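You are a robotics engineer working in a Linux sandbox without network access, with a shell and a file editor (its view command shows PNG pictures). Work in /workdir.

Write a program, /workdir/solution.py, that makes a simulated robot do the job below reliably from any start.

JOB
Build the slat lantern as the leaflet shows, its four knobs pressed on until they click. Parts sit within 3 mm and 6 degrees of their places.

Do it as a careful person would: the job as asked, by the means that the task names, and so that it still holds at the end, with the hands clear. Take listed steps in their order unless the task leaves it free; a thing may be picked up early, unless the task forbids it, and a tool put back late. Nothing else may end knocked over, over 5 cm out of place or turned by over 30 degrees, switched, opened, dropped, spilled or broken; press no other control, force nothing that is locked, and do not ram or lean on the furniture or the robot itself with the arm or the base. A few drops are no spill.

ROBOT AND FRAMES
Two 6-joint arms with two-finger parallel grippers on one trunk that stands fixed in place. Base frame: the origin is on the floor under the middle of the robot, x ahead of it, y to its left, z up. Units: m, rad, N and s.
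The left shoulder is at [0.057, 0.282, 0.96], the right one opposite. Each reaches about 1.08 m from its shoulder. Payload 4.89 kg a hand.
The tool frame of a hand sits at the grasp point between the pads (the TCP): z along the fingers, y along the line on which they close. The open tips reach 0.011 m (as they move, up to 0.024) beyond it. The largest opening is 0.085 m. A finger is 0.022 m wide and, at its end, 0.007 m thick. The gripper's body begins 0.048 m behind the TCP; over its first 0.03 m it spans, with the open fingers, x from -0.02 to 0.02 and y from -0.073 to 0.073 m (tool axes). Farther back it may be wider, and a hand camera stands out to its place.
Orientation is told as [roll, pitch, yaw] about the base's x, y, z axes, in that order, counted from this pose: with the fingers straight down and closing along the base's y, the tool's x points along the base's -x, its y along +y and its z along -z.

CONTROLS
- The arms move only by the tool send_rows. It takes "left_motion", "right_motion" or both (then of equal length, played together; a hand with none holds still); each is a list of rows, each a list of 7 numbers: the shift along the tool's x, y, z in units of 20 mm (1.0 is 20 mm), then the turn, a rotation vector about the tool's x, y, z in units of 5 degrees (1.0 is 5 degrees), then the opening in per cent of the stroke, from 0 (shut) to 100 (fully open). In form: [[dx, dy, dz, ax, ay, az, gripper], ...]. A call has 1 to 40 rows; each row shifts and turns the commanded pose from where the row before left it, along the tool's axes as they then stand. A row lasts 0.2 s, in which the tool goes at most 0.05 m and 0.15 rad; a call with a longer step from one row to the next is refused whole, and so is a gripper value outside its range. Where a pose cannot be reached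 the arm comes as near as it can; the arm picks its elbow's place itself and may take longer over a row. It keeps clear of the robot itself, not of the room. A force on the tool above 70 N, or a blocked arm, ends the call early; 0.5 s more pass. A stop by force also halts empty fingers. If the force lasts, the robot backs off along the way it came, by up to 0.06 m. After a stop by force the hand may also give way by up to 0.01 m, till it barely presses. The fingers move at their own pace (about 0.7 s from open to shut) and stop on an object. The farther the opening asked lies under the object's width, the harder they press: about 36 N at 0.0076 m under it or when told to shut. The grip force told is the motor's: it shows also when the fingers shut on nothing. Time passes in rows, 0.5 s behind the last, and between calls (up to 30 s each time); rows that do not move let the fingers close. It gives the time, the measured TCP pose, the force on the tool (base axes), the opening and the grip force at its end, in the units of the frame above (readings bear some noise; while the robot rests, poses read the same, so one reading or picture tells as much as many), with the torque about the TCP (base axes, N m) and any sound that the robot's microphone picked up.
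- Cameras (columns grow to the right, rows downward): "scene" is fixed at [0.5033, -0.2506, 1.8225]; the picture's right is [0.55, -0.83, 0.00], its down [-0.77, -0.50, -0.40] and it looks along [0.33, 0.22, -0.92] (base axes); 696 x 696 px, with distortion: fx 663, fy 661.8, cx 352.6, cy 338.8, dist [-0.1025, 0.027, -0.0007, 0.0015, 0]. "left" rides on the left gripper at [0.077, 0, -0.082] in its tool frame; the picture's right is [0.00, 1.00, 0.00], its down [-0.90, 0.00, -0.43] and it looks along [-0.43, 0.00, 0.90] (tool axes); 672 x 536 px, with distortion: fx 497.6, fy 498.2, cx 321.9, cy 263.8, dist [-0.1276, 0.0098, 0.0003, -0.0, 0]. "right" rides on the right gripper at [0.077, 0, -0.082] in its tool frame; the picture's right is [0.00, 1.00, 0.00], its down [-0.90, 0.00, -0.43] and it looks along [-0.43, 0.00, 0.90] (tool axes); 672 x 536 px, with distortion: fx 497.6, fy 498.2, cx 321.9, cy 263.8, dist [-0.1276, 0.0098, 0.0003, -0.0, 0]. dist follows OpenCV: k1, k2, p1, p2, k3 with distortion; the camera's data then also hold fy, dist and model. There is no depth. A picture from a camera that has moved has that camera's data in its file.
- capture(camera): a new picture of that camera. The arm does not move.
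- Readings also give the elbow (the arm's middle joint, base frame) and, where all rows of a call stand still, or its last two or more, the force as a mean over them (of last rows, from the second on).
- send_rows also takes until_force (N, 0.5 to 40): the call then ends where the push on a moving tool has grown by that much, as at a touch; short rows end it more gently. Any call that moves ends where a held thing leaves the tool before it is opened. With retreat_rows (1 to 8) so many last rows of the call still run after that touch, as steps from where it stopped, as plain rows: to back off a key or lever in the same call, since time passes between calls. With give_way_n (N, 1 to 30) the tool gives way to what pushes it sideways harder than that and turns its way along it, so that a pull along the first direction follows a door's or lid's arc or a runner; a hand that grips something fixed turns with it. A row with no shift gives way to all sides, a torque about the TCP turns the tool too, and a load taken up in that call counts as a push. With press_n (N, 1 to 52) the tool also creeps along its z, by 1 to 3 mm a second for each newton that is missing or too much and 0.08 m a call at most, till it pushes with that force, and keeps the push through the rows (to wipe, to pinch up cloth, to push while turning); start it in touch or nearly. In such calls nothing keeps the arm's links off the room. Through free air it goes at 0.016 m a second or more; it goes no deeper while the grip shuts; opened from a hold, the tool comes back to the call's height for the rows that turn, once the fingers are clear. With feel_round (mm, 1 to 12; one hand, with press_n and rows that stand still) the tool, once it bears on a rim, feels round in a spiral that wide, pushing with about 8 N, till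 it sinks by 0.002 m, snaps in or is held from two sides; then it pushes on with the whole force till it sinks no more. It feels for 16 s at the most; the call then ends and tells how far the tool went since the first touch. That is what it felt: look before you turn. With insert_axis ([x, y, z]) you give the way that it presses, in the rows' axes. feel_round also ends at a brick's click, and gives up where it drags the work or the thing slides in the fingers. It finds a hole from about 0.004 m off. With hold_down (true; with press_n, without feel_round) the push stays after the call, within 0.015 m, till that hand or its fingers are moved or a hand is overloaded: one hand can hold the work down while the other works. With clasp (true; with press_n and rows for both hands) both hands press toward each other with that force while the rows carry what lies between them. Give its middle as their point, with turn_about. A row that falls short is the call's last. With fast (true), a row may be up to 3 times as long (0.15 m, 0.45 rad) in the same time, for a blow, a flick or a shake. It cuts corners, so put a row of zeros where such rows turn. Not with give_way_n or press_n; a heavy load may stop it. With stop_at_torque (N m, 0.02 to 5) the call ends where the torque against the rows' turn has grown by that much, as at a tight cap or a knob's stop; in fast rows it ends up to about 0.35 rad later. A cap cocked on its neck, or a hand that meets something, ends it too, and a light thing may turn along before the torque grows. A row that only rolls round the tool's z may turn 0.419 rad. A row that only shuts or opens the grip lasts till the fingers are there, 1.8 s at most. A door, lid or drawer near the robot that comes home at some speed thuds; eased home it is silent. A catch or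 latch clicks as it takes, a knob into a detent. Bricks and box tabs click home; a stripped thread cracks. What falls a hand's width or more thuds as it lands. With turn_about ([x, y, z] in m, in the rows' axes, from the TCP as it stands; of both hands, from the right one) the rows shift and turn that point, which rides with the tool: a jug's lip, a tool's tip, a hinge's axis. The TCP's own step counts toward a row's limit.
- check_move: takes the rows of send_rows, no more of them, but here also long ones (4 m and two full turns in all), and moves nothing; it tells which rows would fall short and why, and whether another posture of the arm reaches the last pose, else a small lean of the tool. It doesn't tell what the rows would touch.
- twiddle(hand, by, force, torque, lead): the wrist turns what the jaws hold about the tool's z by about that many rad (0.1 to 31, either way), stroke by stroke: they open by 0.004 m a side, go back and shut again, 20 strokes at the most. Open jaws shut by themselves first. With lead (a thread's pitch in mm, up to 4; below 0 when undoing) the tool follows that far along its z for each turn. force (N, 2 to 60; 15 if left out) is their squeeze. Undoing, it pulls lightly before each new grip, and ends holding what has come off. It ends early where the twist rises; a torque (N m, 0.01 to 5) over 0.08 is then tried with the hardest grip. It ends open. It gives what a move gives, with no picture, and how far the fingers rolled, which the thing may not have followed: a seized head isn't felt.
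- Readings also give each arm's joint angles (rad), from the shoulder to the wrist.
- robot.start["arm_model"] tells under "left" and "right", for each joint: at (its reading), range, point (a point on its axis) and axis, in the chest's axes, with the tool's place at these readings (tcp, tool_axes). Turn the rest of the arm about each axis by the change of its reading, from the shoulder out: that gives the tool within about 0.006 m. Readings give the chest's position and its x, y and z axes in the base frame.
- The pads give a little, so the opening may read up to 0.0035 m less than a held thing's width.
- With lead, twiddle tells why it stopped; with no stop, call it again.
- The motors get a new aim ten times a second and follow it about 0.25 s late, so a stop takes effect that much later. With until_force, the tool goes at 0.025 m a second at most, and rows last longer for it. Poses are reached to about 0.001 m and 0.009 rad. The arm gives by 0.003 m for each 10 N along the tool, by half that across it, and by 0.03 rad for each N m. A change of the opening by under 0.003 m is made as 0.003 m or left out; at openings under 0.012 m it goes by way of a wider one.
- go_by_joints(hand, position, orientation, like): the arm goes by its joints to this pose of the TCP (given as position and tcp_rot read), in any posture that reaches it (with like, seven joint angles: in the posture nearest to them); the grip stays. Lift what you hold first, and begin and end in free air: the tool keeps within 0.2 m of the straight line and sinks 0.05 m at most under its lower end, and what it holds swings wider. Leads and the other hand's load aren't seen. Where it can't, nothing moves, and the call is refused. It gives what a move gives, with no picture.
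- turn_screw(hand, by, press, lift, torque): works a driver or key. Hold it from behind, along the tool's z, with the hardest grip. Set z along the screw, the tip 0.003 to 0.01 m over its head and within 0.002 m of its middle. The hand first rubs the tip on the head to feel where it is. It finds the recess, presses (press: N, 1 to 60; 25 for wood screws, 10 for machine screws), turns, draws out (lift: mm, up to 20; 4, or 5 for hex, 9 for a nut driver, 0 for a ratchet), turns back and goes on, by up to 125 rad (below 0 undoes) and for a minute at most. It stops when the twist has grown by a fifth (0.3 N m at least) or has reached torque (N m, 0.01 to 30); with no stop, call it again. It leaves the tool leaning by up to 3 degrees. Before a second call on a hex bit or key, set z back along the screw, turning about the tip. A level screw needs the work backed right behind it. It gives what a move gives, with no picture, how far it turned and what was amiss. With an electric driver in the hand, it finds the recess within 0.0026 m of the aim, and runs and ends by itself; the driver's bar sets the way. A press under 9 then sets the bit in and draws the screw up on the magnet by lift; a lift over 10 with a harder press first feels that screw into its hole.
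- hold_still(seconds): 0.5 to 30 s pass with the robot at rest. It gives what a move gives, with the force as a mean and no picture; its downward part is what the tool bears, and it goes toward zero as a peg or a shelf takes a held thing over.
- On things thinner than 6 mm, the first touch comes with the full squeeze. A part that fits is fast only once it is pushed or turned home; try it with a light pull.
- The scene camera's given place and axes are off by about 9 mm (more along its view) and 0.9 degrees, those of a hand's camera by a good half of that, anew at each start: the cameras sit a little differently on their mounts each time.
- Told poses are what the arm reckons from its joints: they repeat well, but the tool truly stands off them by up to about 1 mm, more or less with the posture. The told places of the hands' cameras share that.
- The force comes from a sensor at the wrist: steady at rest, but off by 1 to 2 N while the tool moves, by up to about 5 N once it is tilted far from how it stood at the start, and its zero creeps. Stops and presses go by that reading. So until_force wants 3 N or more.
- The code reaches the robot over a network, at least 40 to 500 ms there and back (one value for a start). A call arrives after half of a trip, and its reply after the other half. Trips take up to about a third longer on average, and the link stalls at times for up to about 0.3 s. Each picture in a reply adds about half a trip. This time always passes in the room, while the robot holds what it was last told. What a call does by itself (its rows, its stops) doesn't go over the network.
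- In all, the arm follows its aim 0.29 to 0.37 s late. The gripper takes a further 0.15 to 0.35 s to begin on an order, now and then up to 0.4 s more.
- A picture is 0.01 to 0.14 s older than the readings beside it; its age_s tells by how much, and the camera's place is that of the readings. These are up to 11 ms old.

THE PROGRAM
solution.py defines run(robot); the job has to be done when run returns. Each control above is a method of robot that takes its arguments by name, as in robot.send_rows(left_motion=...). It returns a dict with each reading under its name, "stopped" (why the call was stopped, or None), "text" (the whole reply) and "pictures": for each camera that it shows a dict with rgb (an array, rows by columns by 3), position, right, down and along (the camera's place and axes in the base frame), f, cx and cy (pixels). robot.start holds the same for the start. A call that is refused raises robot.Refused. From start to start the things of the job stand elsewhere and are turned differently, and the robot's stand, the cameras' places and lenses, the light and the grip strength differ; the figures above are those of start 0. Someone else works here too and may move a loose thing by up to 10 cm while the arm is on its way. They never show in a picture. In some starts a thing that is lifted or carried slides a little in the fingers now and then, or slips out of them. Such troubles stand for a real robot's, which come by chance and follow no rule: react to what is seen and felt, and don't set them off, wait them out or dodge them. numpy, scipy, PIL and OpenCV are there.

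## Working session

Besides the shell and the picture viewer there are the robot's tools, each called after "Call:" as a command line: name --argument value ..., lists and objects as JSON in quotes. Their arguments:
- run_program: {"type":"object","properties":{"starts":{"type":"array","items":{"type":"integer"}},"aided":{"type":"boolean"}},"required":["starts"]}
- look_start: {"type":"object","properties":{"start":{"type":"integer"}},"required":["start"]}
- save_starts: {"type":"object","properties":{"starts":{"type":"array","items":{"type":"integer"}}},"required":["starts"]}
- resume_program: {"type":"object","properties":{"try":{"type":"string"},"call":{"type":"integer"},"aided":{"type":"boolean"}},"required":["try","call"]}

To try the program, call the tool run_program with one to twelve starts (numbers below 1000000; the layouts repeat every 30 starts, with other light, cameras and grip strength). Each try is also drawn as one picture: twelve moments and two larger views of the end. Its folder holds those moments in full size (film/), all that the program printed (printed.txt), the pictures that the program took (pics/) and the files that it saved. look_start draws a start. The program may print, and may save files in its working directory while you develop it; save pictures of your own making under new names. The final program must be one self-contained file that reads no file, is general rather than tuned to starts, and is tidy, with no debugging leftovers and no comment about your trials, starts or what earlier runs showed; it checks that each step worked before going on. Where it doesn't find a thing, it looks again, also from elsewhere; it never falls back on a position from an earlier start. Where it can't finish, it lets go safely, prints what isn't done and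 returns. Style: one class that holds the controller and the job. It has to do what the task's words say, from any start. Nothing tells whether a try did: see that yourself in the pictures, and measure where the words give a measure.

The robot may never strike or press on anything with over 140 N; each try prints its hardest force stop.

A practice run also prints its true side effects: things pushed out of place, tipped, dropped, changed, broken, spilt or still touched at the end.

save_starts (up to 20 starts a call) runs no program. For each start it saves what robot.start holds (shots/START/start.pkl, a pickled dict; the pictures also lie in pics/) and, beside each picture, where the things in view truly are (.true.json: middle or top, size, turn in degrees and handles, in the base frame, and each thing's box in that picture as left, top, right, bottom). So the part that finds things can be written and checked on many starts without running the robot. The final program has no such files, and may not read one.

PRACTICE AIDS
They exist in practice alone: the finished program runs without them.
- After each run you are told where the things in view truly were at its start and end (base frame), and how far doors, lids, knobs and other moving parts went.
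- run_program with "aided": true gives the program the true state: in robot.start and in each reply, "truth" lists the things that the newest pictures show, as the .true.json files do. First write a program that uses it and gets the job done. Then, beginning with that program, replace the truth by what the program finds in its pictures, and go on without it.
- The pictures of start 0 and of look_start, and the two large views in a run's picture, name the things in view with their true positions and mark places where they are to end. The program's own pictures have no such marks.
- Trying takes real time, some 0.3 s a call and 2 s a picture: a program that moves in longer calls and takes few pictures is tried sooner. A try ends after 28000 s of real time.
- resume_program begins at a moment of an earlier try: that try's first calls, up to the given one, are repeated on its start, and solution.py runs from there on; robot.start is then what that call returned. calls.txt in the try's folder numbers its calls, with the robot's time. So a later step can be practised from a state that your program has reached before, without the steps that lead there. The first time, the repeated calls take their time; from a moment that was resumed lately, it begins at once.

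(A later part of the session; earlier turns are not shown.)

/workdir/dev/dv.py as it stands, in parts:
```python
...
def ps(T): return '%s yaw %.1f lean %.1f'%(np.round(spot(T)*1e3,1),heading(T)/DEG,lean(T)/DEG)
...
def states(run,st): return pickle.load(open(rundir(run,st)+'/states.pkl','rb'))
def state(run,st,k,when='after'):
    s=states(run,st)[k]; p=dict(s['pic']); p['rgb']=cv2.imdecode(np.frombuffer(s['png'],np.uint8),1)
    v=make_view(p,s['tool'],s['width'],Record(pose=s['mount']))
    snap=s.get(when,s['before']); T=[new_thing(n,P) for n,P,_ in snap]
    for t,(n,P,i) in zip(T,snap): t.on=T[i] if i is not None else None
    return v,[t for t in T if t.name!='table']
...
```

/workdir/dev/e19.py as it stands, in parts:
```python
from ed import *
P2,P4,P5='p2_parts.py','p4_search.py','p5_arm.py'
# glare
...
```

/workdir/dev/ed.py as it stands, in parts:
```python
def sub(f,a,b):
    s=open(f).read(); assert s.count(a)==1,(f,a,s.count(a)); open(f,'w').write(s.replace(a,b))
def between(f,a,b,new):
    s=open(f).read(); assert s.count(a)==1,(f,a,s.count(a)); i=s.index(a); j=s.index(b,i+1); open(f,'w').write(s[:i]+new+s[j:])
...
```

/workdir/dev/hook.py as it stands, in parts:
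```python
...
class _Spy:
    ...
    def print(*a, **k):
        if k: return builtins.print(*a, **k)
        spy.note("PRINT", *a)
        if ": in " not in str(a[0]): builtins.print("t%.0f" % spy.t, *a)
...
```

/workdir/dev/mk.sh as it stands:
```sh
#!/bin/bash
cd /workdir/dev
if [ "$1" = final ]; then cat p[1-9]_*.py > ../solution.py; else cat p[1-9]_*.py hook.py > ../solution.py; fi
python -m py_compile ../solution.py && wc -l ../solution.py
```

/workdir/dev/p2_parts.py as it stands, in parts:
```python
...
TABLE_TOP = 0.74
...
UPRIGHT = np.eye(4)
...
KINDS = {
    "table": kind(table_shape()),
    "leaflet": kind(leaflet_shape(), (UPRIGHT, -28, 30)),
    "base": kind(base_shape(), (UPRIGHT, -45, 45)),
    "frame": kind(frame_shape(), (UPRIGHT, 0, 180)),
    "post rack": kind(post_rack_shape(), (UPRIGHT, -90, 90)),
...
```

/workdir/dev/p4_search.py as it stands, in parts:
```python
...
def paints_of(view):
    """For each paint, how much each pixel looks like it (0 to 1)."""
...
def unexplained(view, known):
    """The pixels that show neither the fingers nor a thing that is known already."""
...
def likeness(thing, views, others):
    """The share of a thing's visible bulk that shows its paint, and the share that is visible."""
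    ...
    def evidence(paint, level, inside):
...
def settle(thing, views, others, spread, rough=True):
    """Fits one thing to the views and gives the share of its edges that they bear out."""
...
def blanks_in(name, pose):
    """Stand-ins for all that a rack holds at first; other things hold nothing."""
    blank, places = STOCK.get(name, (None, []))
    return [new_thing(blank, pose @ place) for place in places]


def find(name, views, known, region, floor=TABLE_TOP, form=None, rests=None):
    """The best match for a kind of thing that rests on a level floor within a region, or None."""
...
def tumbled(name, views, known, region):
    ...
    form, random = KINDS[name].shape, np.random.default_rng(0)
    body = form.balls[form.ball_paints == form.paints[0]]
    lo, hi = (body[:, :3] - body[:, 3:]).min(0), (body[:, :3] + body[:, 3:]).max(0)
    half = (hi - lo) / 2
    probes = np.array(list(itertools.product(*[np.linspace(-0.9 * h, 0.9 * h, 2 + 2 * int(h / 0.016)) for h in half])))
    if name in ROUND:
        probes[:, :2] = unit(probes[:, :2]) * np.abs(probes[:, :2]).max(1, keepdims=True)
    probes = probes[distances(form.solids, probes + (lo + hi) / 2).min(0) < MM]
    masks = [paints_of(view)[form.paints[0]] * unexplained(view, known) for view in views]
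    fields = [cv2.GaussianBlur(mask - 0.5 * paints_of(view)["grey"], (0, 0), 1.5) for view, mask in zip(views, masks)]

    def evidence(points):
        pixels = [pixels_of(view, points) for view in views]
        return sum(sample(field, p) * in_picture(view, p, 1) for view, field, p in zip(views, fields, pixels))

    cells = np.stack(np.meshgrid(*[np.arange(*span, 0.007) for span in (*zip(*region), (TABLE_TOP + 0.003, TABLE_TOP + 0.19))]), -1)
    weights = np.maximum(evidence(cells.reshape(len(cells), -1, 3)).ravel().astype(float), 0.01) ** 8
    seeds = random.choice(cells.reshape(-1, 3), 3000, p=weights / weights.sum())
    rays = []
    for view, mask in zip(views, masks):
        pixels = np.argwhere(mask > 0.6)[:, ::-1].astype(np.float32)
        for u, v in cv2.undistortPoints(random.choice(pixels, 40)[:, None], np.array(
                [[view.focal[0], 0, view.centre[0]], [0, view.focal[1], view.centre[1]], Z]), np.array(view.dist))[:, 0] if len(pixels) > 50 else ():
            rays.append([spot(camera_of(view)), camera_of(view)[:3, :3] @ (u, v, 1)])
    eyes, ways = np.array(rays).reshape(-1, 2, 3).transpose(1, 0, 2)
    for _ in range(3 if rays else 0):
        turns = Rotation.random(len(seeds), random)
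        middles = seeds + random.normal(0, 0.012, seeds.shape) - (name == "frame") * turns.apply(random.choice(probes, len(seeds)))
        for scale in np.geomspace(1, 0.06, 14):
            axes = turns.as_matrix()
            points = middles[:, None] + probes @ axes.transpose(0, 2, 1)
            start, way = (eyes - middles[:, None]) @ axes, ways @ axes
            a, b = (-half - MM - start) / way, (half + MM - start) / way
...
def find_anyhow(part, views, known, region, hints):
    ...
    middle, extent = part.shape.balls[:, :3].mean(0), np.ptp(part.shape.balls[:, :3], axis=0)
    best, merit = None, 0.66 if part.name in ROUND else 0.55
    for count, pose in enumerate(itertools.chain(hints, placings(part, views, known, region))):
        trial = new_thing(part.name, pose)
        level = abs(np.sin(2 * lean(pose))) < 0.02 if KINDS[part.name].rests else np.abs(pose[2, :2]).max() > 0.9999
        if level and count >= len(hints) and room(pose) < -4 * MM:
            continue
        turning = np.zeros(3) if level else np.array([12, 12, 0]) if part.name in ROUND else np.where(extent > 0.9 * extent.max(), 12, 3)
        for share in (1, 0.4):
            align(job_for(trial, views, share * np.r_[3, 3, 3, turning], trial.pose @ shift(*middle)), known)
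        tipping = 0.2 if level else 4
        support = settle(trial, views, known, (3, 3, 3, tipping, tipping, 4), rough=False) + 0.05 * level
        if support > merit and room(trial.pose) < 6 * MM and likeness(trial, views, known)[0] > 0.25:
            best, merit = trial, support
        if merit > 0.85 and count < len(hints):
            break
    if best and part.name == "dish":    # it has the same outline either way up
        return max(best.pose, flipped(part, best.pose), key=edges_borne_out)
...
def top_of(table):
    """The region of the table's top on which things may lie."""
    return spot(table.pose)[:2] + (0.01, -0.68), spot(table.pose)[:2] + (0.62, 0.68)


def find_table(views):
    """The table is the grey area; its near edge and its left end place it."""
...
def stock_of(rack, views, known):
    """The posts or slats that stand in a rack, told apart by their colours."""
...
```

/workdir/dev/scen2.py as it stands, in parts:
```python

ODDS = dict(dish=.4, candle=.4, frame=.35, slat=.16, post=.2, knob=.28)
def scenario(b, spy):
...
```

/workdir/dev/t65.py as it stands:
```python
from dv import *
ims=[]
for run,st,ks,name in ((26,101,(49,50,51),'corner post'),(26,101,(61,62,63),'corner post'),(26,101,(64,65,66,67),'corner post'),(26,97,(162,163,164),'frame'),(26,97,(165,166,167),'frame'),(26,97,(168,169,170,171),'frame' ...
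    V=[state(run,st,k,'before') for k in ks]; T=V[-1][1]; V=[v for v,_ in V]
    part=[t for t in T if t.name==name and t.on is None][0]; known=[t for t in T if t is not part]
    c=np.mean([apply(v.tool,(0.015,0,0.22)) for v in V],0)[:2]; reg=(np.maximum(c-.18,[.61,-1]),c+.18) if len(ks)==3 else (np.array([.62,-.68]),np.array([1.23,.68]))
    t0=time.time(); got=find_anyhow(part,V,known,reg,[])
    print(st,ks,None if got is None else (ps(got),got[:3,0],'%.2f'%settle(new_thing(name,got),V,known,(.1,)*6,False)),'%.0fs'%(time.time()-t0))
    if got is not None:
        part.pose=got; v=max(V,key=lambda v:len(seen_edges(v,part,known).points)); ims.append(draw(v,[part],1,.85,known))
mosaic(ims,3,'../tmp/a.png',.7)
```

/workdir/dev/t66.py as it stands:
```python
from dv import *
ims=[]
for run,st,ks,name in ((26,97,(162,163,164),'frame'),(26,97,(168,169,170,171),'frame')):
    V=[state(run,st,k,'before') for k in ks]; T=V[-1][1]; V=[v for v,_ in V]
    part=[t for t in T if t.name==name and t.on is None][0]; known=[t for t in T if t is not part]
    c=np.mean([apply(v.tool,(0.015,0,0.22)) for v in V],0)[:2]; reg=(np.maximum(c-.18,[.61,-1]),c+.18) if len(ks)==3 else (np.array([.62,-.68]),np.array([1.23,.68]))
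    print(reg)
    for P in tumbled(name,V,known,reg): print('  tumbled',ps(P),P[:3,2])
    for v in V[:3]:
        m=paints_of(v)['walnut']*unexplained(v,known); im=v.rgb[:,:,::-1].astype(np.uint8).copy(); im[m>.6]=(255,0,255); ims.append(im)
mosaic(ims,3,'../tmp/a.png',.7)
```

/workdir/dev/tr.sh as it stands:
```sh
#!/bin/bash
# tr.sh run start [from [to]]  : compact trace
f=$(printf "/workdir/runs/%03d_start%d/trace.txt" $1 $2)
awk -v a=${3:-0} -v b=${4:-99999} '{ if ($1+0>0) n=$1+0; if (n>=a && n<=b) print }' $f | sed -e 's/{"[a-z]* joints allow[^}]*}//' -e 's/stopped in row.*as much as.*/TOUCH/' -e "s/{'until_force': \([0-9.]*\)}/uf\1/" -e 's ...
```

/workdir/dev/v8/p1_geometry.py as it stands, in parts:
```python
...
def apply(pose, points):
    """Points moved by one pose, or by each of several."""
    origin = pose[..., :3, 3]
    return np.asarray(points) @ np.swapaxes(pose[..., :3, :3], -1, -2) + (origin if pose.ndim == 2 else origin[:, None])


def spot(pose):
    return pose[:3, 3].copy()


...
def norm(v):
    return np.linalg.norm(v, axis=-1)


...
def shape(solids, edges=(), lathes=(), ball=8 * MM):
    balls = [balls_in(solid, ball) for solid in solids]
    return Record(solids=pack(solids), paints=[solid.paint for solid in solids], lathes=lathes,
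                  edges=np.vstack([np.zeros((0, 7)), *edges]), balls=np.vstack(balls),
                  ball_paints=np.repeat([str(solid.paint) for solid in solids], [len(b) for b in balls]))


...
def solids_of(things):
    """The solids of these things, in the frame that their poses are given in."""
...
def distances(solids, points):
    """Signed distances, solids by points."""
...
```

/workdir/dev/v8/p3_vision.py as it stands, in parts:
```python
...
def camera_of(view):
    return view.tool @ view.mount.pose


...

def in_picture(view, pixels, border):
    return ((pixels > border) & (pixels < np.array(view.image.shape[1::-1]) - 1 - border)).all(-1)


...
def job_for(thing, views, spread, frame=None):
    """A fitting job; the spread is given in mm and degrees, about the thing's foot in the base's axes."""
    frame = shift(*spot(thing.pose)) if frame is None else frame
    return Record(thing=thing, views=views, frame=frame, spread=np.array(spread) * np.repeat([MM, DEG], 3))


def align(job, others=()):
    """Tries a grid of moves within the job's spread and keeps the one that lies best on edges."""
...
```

View /workdir/tmp/a.png

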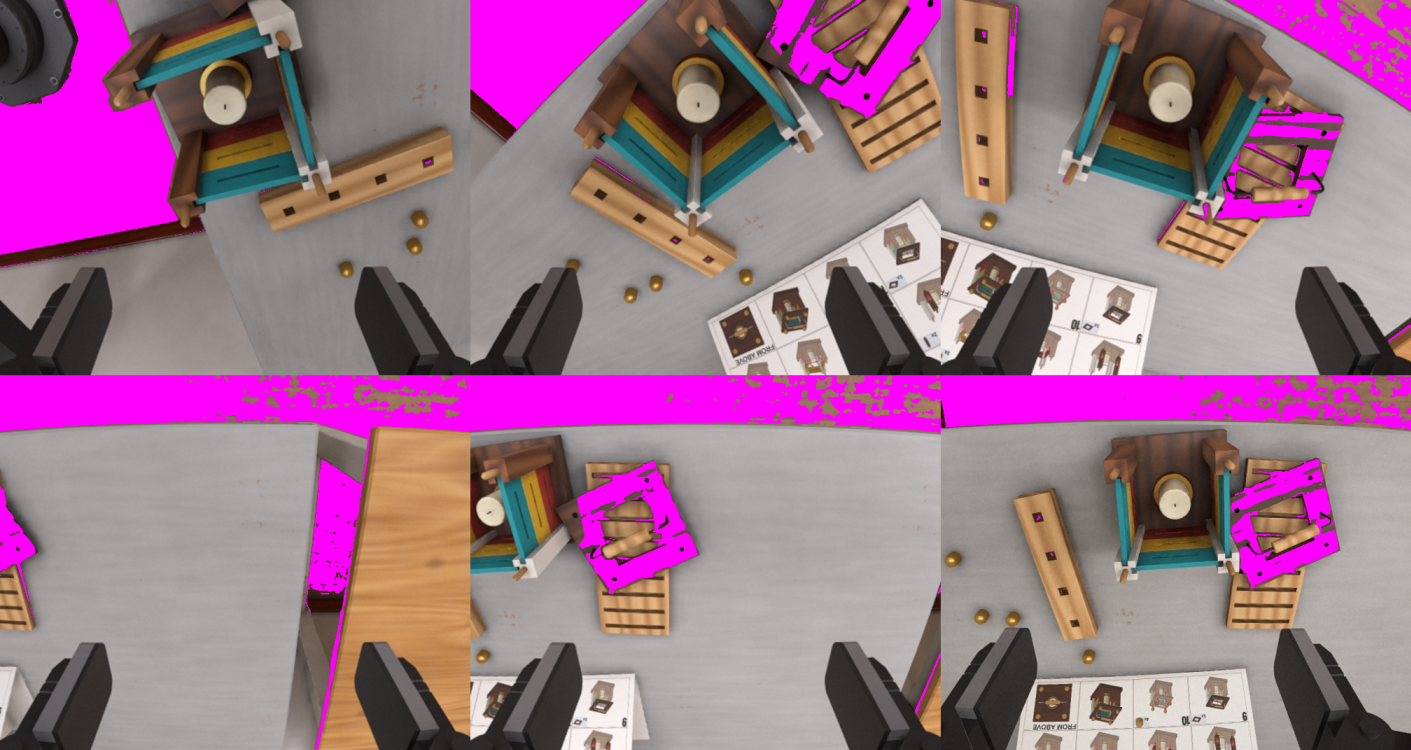

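```bash
cd /workdir/dev; cat > e20.py <<'E'
from ed import *
P3,P4='p3_vision.py','p4_search.py'
sub(P3,'''def in_picture(view''','''def sight_lines(view):
    """The direction in which each pixel looks."""
    height, width = view.image.shape[:2]
    pixels = np.dstack(np.meshgrid(np.arange(width), np.arange(height))).astype(np.float32)
    lens = np.array([[view.focal[0], 0, view.centre[0]], [0, view.focal[1], view.centre[1]], Z])
    flat = cv2.undistortPoints(pixels.reshape(-1, 1, 2), lens, np.array(view.dist)).reshape(pixels.shape)
    return np.dstack([flat, np.ones((height, width))]) @ camera_of(view)[:3, :3].T


def in_picture(view''')
between(P4,'''    masks = [paints_of(view)[form.paints[0]] * unexplained''','''    def evidence(points):
        pixels = [pixels_of''','''    fields, rays = [], []
    for view in views:
        eye, ways = spot(camera_of(view)), sight_lines(view)
        mask = paints_of(view)[form.paints[0]] * unexplained(view, known)
        if form.paints[0] == "walnut":      # the floor beyond the table looks the same
            ground = eye + ways * (TABLE_TOP - eye[2]) / np.minimum(ways[..., 2:], -1e-6)
            mask *= (ground[..., 0] > region[0][0]) & (np.abs(ground[..., 1]) < 0.66)
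        fields.append(cv2.GaussianBlur(mask - 0.5 * paints_of(view)["grey"], (0, 0), 1.5))
        rays += [(eye, way) for way in random.choice(ways[mask > 0.6], 40)] if (mask > 0.6).sum() > 50 else []

''')
between(P4,'''    rays = []
    for view, mask in zip(views, masks):''','''    eyes, ways = np.array(rays)''','')
sub(P4,'''        for share in (1, 0.4):
            align(job_for(trial, views, share * np.r_[3, 3, 3, turning]''','''        for share in (2.5, 1, 0.4)[part.name != "frame":]:
            align(job_for(trial, views, np.r_[[3 * share] * 3, min(share, 1) * turning]''')
E
python e20.py; OMP_NUM_THREADS=1 python t66.py;  OMP_NUM_THREADS=1 python t65.py
```

```text
(array([ 0.61, -0.28]), array([0.88, 0.08]))
  tumbled [746.9  58.3 762.7] yaw -161.5 lean 12.1 [-0.1   0.18  0.98]
  tumbled [747.4  58.1 761.7] yaw 107.2 lean 14.4 [-0.1   0.23  0.97]
  tumbled [747.   61.2 771.9] yaw -162.6 lean 13.6 [ 0.11 -0.21 -0.97]
(array([ 0.62, -0.68]), array([1.23, 0.68]))
  tumbled [753.3  57.3 761.9] yaw -155.5 lean 6.6 [ 0.1   0.06 -0.99]
  tumbled [754.1  57.2 749.7] yaw -155.6 lean 7.6 [-0.12 -0.05  0.99]
  tumbled [753.1  57.1 761.8] yaw -155.5 lean 6.3 [ 0.11  0.03 -0.99]
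101 (49, 50, 51) ('[ 705.2 -100.9  750.8] yaw -37.7 lean 90.0', array([ 0., -0., -1.]), '0.89') 10s
101 (61, 62, 63) ('[ 704.8 -100.9  752.2] yaw 138.4 lean 90.0', array([-0.75,  0.66, -0.  ]), '0.78') 11s
101 (64, 65, 66, 67) ('[ 704.9 -100.8  750.5] yaw -75.8 lean 90.0', array([ 0., -0., -1.]), '0.66') 11s
97 (162, 163, 164) ('[751.4  53.6 760.7] yaw -66.2 lean 5.1', array([ 0.4 , -0.91,  0.08]), '0.92') 9s
97 (165, 166, 167) None 7s
97 (168, 169, 170, 171) ('[751.1  54.  762.5] yaw -66.2 lean 5.4', array([ 0.4 , -0.91,  0.08]), '0.87') 12s
```

View /workdir/tmp/a.png

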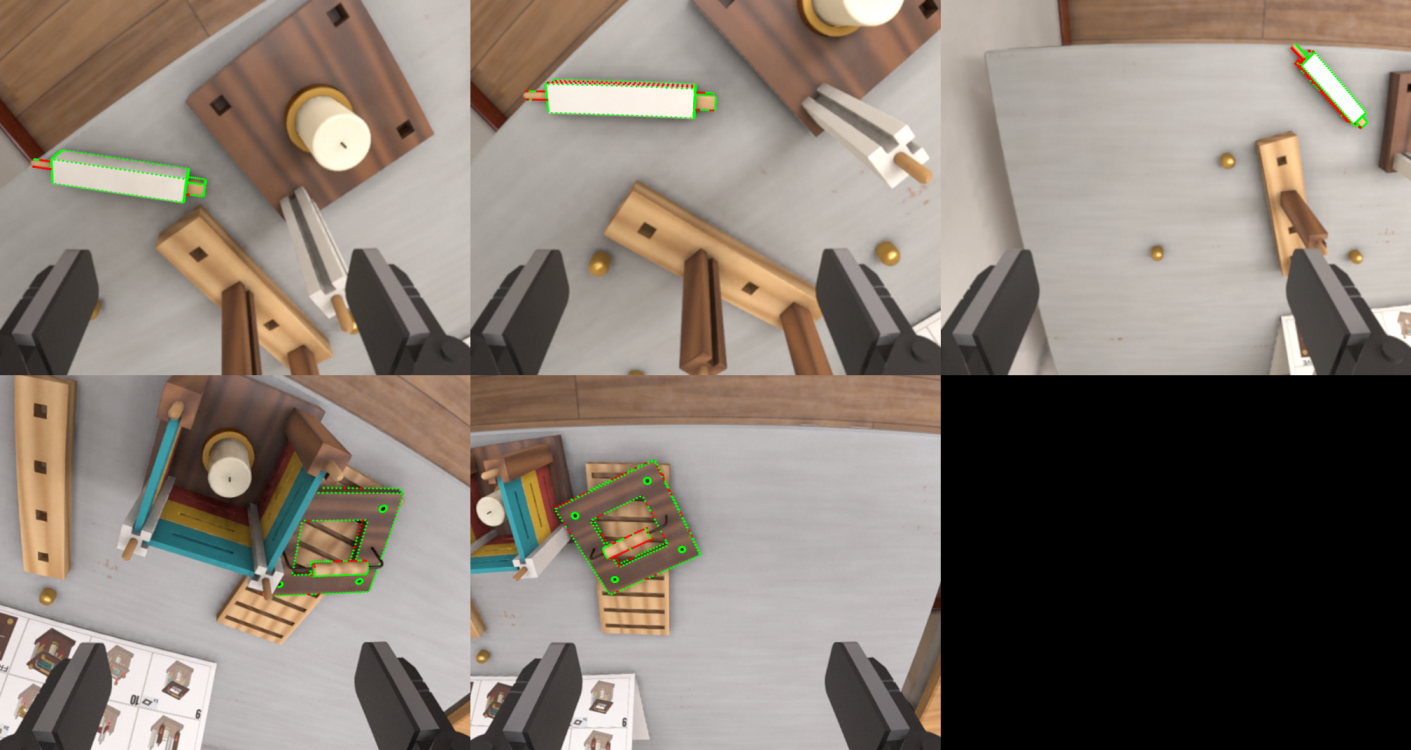

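```bash
cd /workdir/dev; cat > t67.py <<'E'
from dv import *
# survey regression on saved runs
bad=0
for d in sorted(glob.glob('/workdir/runs/01[589]_start*')+glob.glob('/workdir/runs/026_start*'))[int(sys.argv[1])::2]:
    run,st=map(int,re.findall(r'\d+',d.split('/')[-1])); S=states(run,st)
    k=next(i for i,s in enumerate(S) if len(s['before'])>5); ref=state(run,st,k,'before')[1]
    V=[state(run,st,i,'before')[0] for i in range(4)]
    for v,i in zip(V,range(4)): v.mount=Record(pose=[s for s in S if s['cam']==S[i]['cam']][-1]['mount'])
    table=find_table(V); T=[]; miss=[]
    for name in ["leaflet", "slat rack", "base", "frame", "post rack", "dish", "candle"] + ["knob"] * 4:
        t=find(name,V,T,top_of(table),rests=KINDS[name].rests[:1]); stock=stock_of(t,V,T) if t else []
        if t and len(stock)==len(blanks_in(name,UPRIGHT)): T+=[t,*stock]
        else: miss.append(name)
    err=[(t.name,round(1e3*min(norm(spot(t.pose)-spot(r.pose)) for r in ref if r.name==t.name))) for t in T]
    err=[e for e in err if e[1]>3]
    if miss or err: print(run,st,k,miss,err,flush=True)
print('done')
E
export OMP_NUM_THREADS=1; (python t67.py 0 > ../tmp/s0.txt 2>&1; python t67.py 1 > ../tmp/s1.txt 2>&1) & python mock.py > ../tmp/mock.txt 2>&1; wait; cat ../tmp/s0.txt ../tmp/s1.txt; cut -c1-150 ../tmp/mock.txt | tail -32
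```

```text
Traceback (most recent call last):
  File "/workdir/dev/t67.py", line 5, in <module>
    run,st=map(int,re.findall(r'\d+',d.split('/')[-1])); S=states(run,st)
                                                           ~~~~~~^^^^^^^^
  File "/workdir/dev/dv.py", line 47, in states
    def states(run,st): return pickle.load(open(rundir(run,st)+'/states.pkl','rb'))
                                           ~~~~^^^^^^^^^^^^^^^^^^^^^^^^^^^^^^^^^^^
FileNotFoundError: [Errno 2] No such file or directory: '/workdir/runs/015_start40/states.pkl'
Traceback (most recent call last):
  File "/workdir/dev/t67.py", line 5, in <module>
    run,st=map(int,re.findall(r'\d+',d.split('/')[-1])); S=states(run,st)
                                                           ~~~~~~^^^^^^^^
  File "/workdir/dev/dv.py", line 47, in states
    def states(run,st): return pickle.load(open(rundir(run,st)+'/states.pkl','rb'))
                                           ~~~~^^^^^^^^^^^^^^^^^^^^^^^^^^^^^^^^^^^
FileNotFoundError: [Errno 2] No such file or directory: '/workdir/runs/015_start41/states.pkl'
0: 748s cpu 7s [base -69 9] dpR10 ysL10 tsL10 kkR30 
1: 798s cpu 8s [base -39 -10] dpR10 rsL10(2.4) [slat -49 29] [slat 49 -29] kkR10 kkR10 kkR30 
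2: 864s cpu 9s [base -169 39] ddR10 dpR10 [slat -79 9] [slat -39 0] ysL10 [slat 119 -9] tsR10 kkR10 kkR20 
3: 810s cpu 8s [base -199 -20] kkR0* ddR20 dpR10 ysL10 kkR10 
4: 876s cpu 9s [base -109 -10] ddR0* ccL30 cpR10 dpR20 [slat -69 19] [slat 69 -19] kkR20 kkR10 
5: 869s cpu 9s [base -149 19] kkL0* [slat -39 9] ysL10 [slat 39 -9] kkL10 
6: 779s cpu 8s [base -179 19] ccR0* ddR10 dpR10 ysL10 
7: 874s cpu 9s [base -189 29] kkR0* dpR10 rsL10 [slat -39 29] ysL10 [slat 39 -29] kkR20 
8: 756s cpu 7s [base -109 -60] ddL40 cpR10 dpR20 kkR10 kkR30 
9: 858s cpu 7s [base -49 29] ccL40 cpR10 [post -79 -30] dpR10 [post 79 30] [slat -39 19] [slat 39 -19] kkR10 kkR10 
10: 794s cpu 7s [base -59 29] ccR20 [slat -29 19] [slat 29 -19] kkR10 kkR20 kkR20 
11: 877s cpu 8s [base -69 -50] kkL0* cpR10 [post -69 -20] dpR10 [post 69 20] [slat -69 9] [slat 69 -9] kkR10 kkR30 kkR10 
12: 752s cpu 8s [base -39 9] ddR10 dpR10 
13: 838s cpu 7s [base -109 9] dpR10 rsL10(2.2) [slat -29 69] ysR10 [slat 29 -69] kkR20 kkR20 
14: 824s cpu 7s [base -109 -10] dpR10 [slat -89 29] [slat 89 -29] ffL20 kkR10 
15: 794s cpu 7s [base -59 49] cpR10 dpR20 ysL10 ysL10 
16: 752s cpu 7s [base -119 -50] kkL10* ddR40 dpR10 kkR40 
17: 840s cpu 7s [base -139 -40] ddR0* cpR20 dpR20 [slat -19 9] ysL10 tsL10 [slat 19 -9] kkR10 kkR10 kkR30 
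18: 868s cpu 8s [base -109 -70] kkR0* ddR40 cpR10 dpR20 [slat -19 19] [slat 19 -19] kkR30 
19: 827s cpu 8s [base -99 -40] kkL0* cpR10 dpR20 rsL10(2.4) [slat -59 0] [slat 59 0] kkR10 
20: 841s cpu 8s [base -219 19] ddL0* kkL0* cpR10 dpR20 kkR10 
21: 837s cpu 7s [base -99 -10] ddL0* ccR20 [slat -49 9] [slat 49 -9] kkR20 kkR10 
22: 844s cpu 8s [base -69 -10] kkL0* ccR20 dpR10 [slat -69 9] [slat 69 -9] kkR20 kkR10 kkL10 
23: 771s cpu 7s [base -69 29] dpR10 ysL10 
24: 820s cpu 8s [base -39 9] ddR20 cpR10 dpR10 [slat -89 29] ysL10 [slat 89 -29] kkR20 
25: 872s cpu 8s [base -199 29] ddR0* ccR20 dpR10 [slat -69 29] ysL10 [slat 69 -29] kkR20 
26: 818s cpu 8s [base -129 -90] ddR0* ccR0* dpR10 kkL30 kkR10 kkR20 
27: 788s cpu 7s [base -139 -20] ddR0* ccR30 dpR10 ysL10 kkL40 kkR10 
28: 838s cpu 8s [base -69 49] ccR30 dpR10 [slat -89 39] ysL10 [slat 89 -39] 
29: 812s cpu 8s [base -109 9] kkL0* ddR10 cpR10 dpR10 ysL10 
```

```bash
cd /workdir/dev; sed -i "s#for d in sorted(glob.glob('/workdir/runs/01\[589\]_start\*')+glob.glob('/workdir/runs/026_start\*'))#for d in sorted(os.path.dirname(f) for f in glob.glob('/workdir/runs/01[89]_start*/states.pkl')+glob.glob('/workdir/runs/026_start*/states.pkl'))#" t67.py; export OMP_NUM_THREADS=1; python t67.py 0 > ../tmp/s0.txt 2>&1 & python t67.py 1 > ../tmp/s1.txt 2>&1; wait; cat ../tmp/s0.txt ../tmp/s1.txt
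```

```text
done
18 76 4 ['knob'] []
done
```

```bash
cd /workdir/dev; cat > t68.py <<'E'
from dv import *
run,st=18,76; S=states(run,st); ref=state(run,st,4,'before')[1]
V=[state(run,st,i,'before')[0] for i in range(4)]
for v,i in zip(V,range(4)): v.mount=Record(pose=[s for s in S if s['cam']==S[i]['cam']][-1]['mount'])
table=find_table(V); T=[]
for name in ["leaflet", "slat rack", "base", "frame", "post rack", "dish", "candle"] + ["knob"] * 4:
    t=find(name,V,T,top_of(table),rests=KINDS[name].rests[:1]); stock=stock_of(t,V,T) if t else []
    if t: T+=[t,*stock]
    if name=='knob' and t: print(ps(t.pose))
for r in ref:
    if r.name=='knob':
        kn=[t for t in T if t.name!='knob']; print('ref',ps(r.pose),settle(r,V,kn,(3,3,.5,0,0,0)),likeness(r,V,kn), -(distances(solids_of(kn), apply(r.pose, r.shape.balls[:, :3])) - r.shape.balls[:, 3]).min())
E
python t68.py; W=120 ./tr.sh 18 76 | head -14
```

```text
[1064.  -280.3  740.3] yaw 0.0 lean 0.0
[ 863.9 -266.4  740.1] yaw 0.0 lean 0.0
[785.7 -55.4 740.3] yaw 0.0 lean 0.0
ref [1064.  -280.3  740.3] yaw 0.0 lean 0.0 1.0 (np.float64(0.8625007042518029), np.float64(3.0)) -0.0437137979742345
ref [ 863.9 -266.4  740.1] yaw 0.0 lean 0.0 1.0 (np.float64(0.7826471573267227), np.float64(2.0)) -0.11324549937026764
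ref [785.7 -55.4 740.3] yaw 0.0 lean 0.0 0.8522727272727273 (np.float64(0.7635596780215993), np.float64(2.1794871794871793)) -0.019217160469227716
1 t3 R survey/overview/travel/travel r11 p [540.4,-360.0,1120.3] F [-0.1,0.4,-0.2] w 85.2 
2 t5 L survey/overview/travel r7 p [659.9,450.1,1150.0] F [-0.3,0.2,-0.2] w 85.2 
3 LOOK#0 left survey/overview
4 t9 L survey/overview/travel r11 p [660.1,150.0,1149.2] F [-0.3,0.3,0.0] w 85.2 
5 LOOK#1 left survey/overview
6 t12 L survey/overview/travel/travel r10 p [540.2,360.1,1119.8] F [0.5,-0.3,-0.1] w 85.2 
7 t15 R survey/overview/travel r11 p [660.4,-120.3,1150.2] F [-0.1,-0.1,0.0] w 85.2 
8 LOOK#2 right survey/overview
9 t18 R survey/overview/travel r10 p [659.3,-380.4,1150.0] F [-0.1,0.3,-0.2] w 85.2 
10 LOOK#3 right survey/overview
11 t34 R survey/overview/travel/travel r7 p [539.9,-359.7,1120.1] F [0.5,-0.2,0.3] w 85.2 
12 t37 L survey/overview/travel r9 p [739.9,450.7,1080.2] F [-0.2,-0.7,-0.3] w 85.2 
13 LOOK#4 left survey/overview
14 t40 L survey/overview/travel r11 p [739.6,149.7,1080.2] F [-0.1,1.0,0.0] w 85.2 
```

```bash
cd /workdir/dev; sed -i 's/ODDS = dict(dish=.4, candle=.4, frame=.35, slat=.16, post=.2, knob=.28)/ODDS = dict(dish=.3, candle=.15, frame=.4, slat=.16, post=.22, knob=.25)/' scen2.py; ./mk.sh && cat scen2.py >> ../solution.py; python -m py_compile ../solution.py
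```

```text
2260 ../solution.py
```

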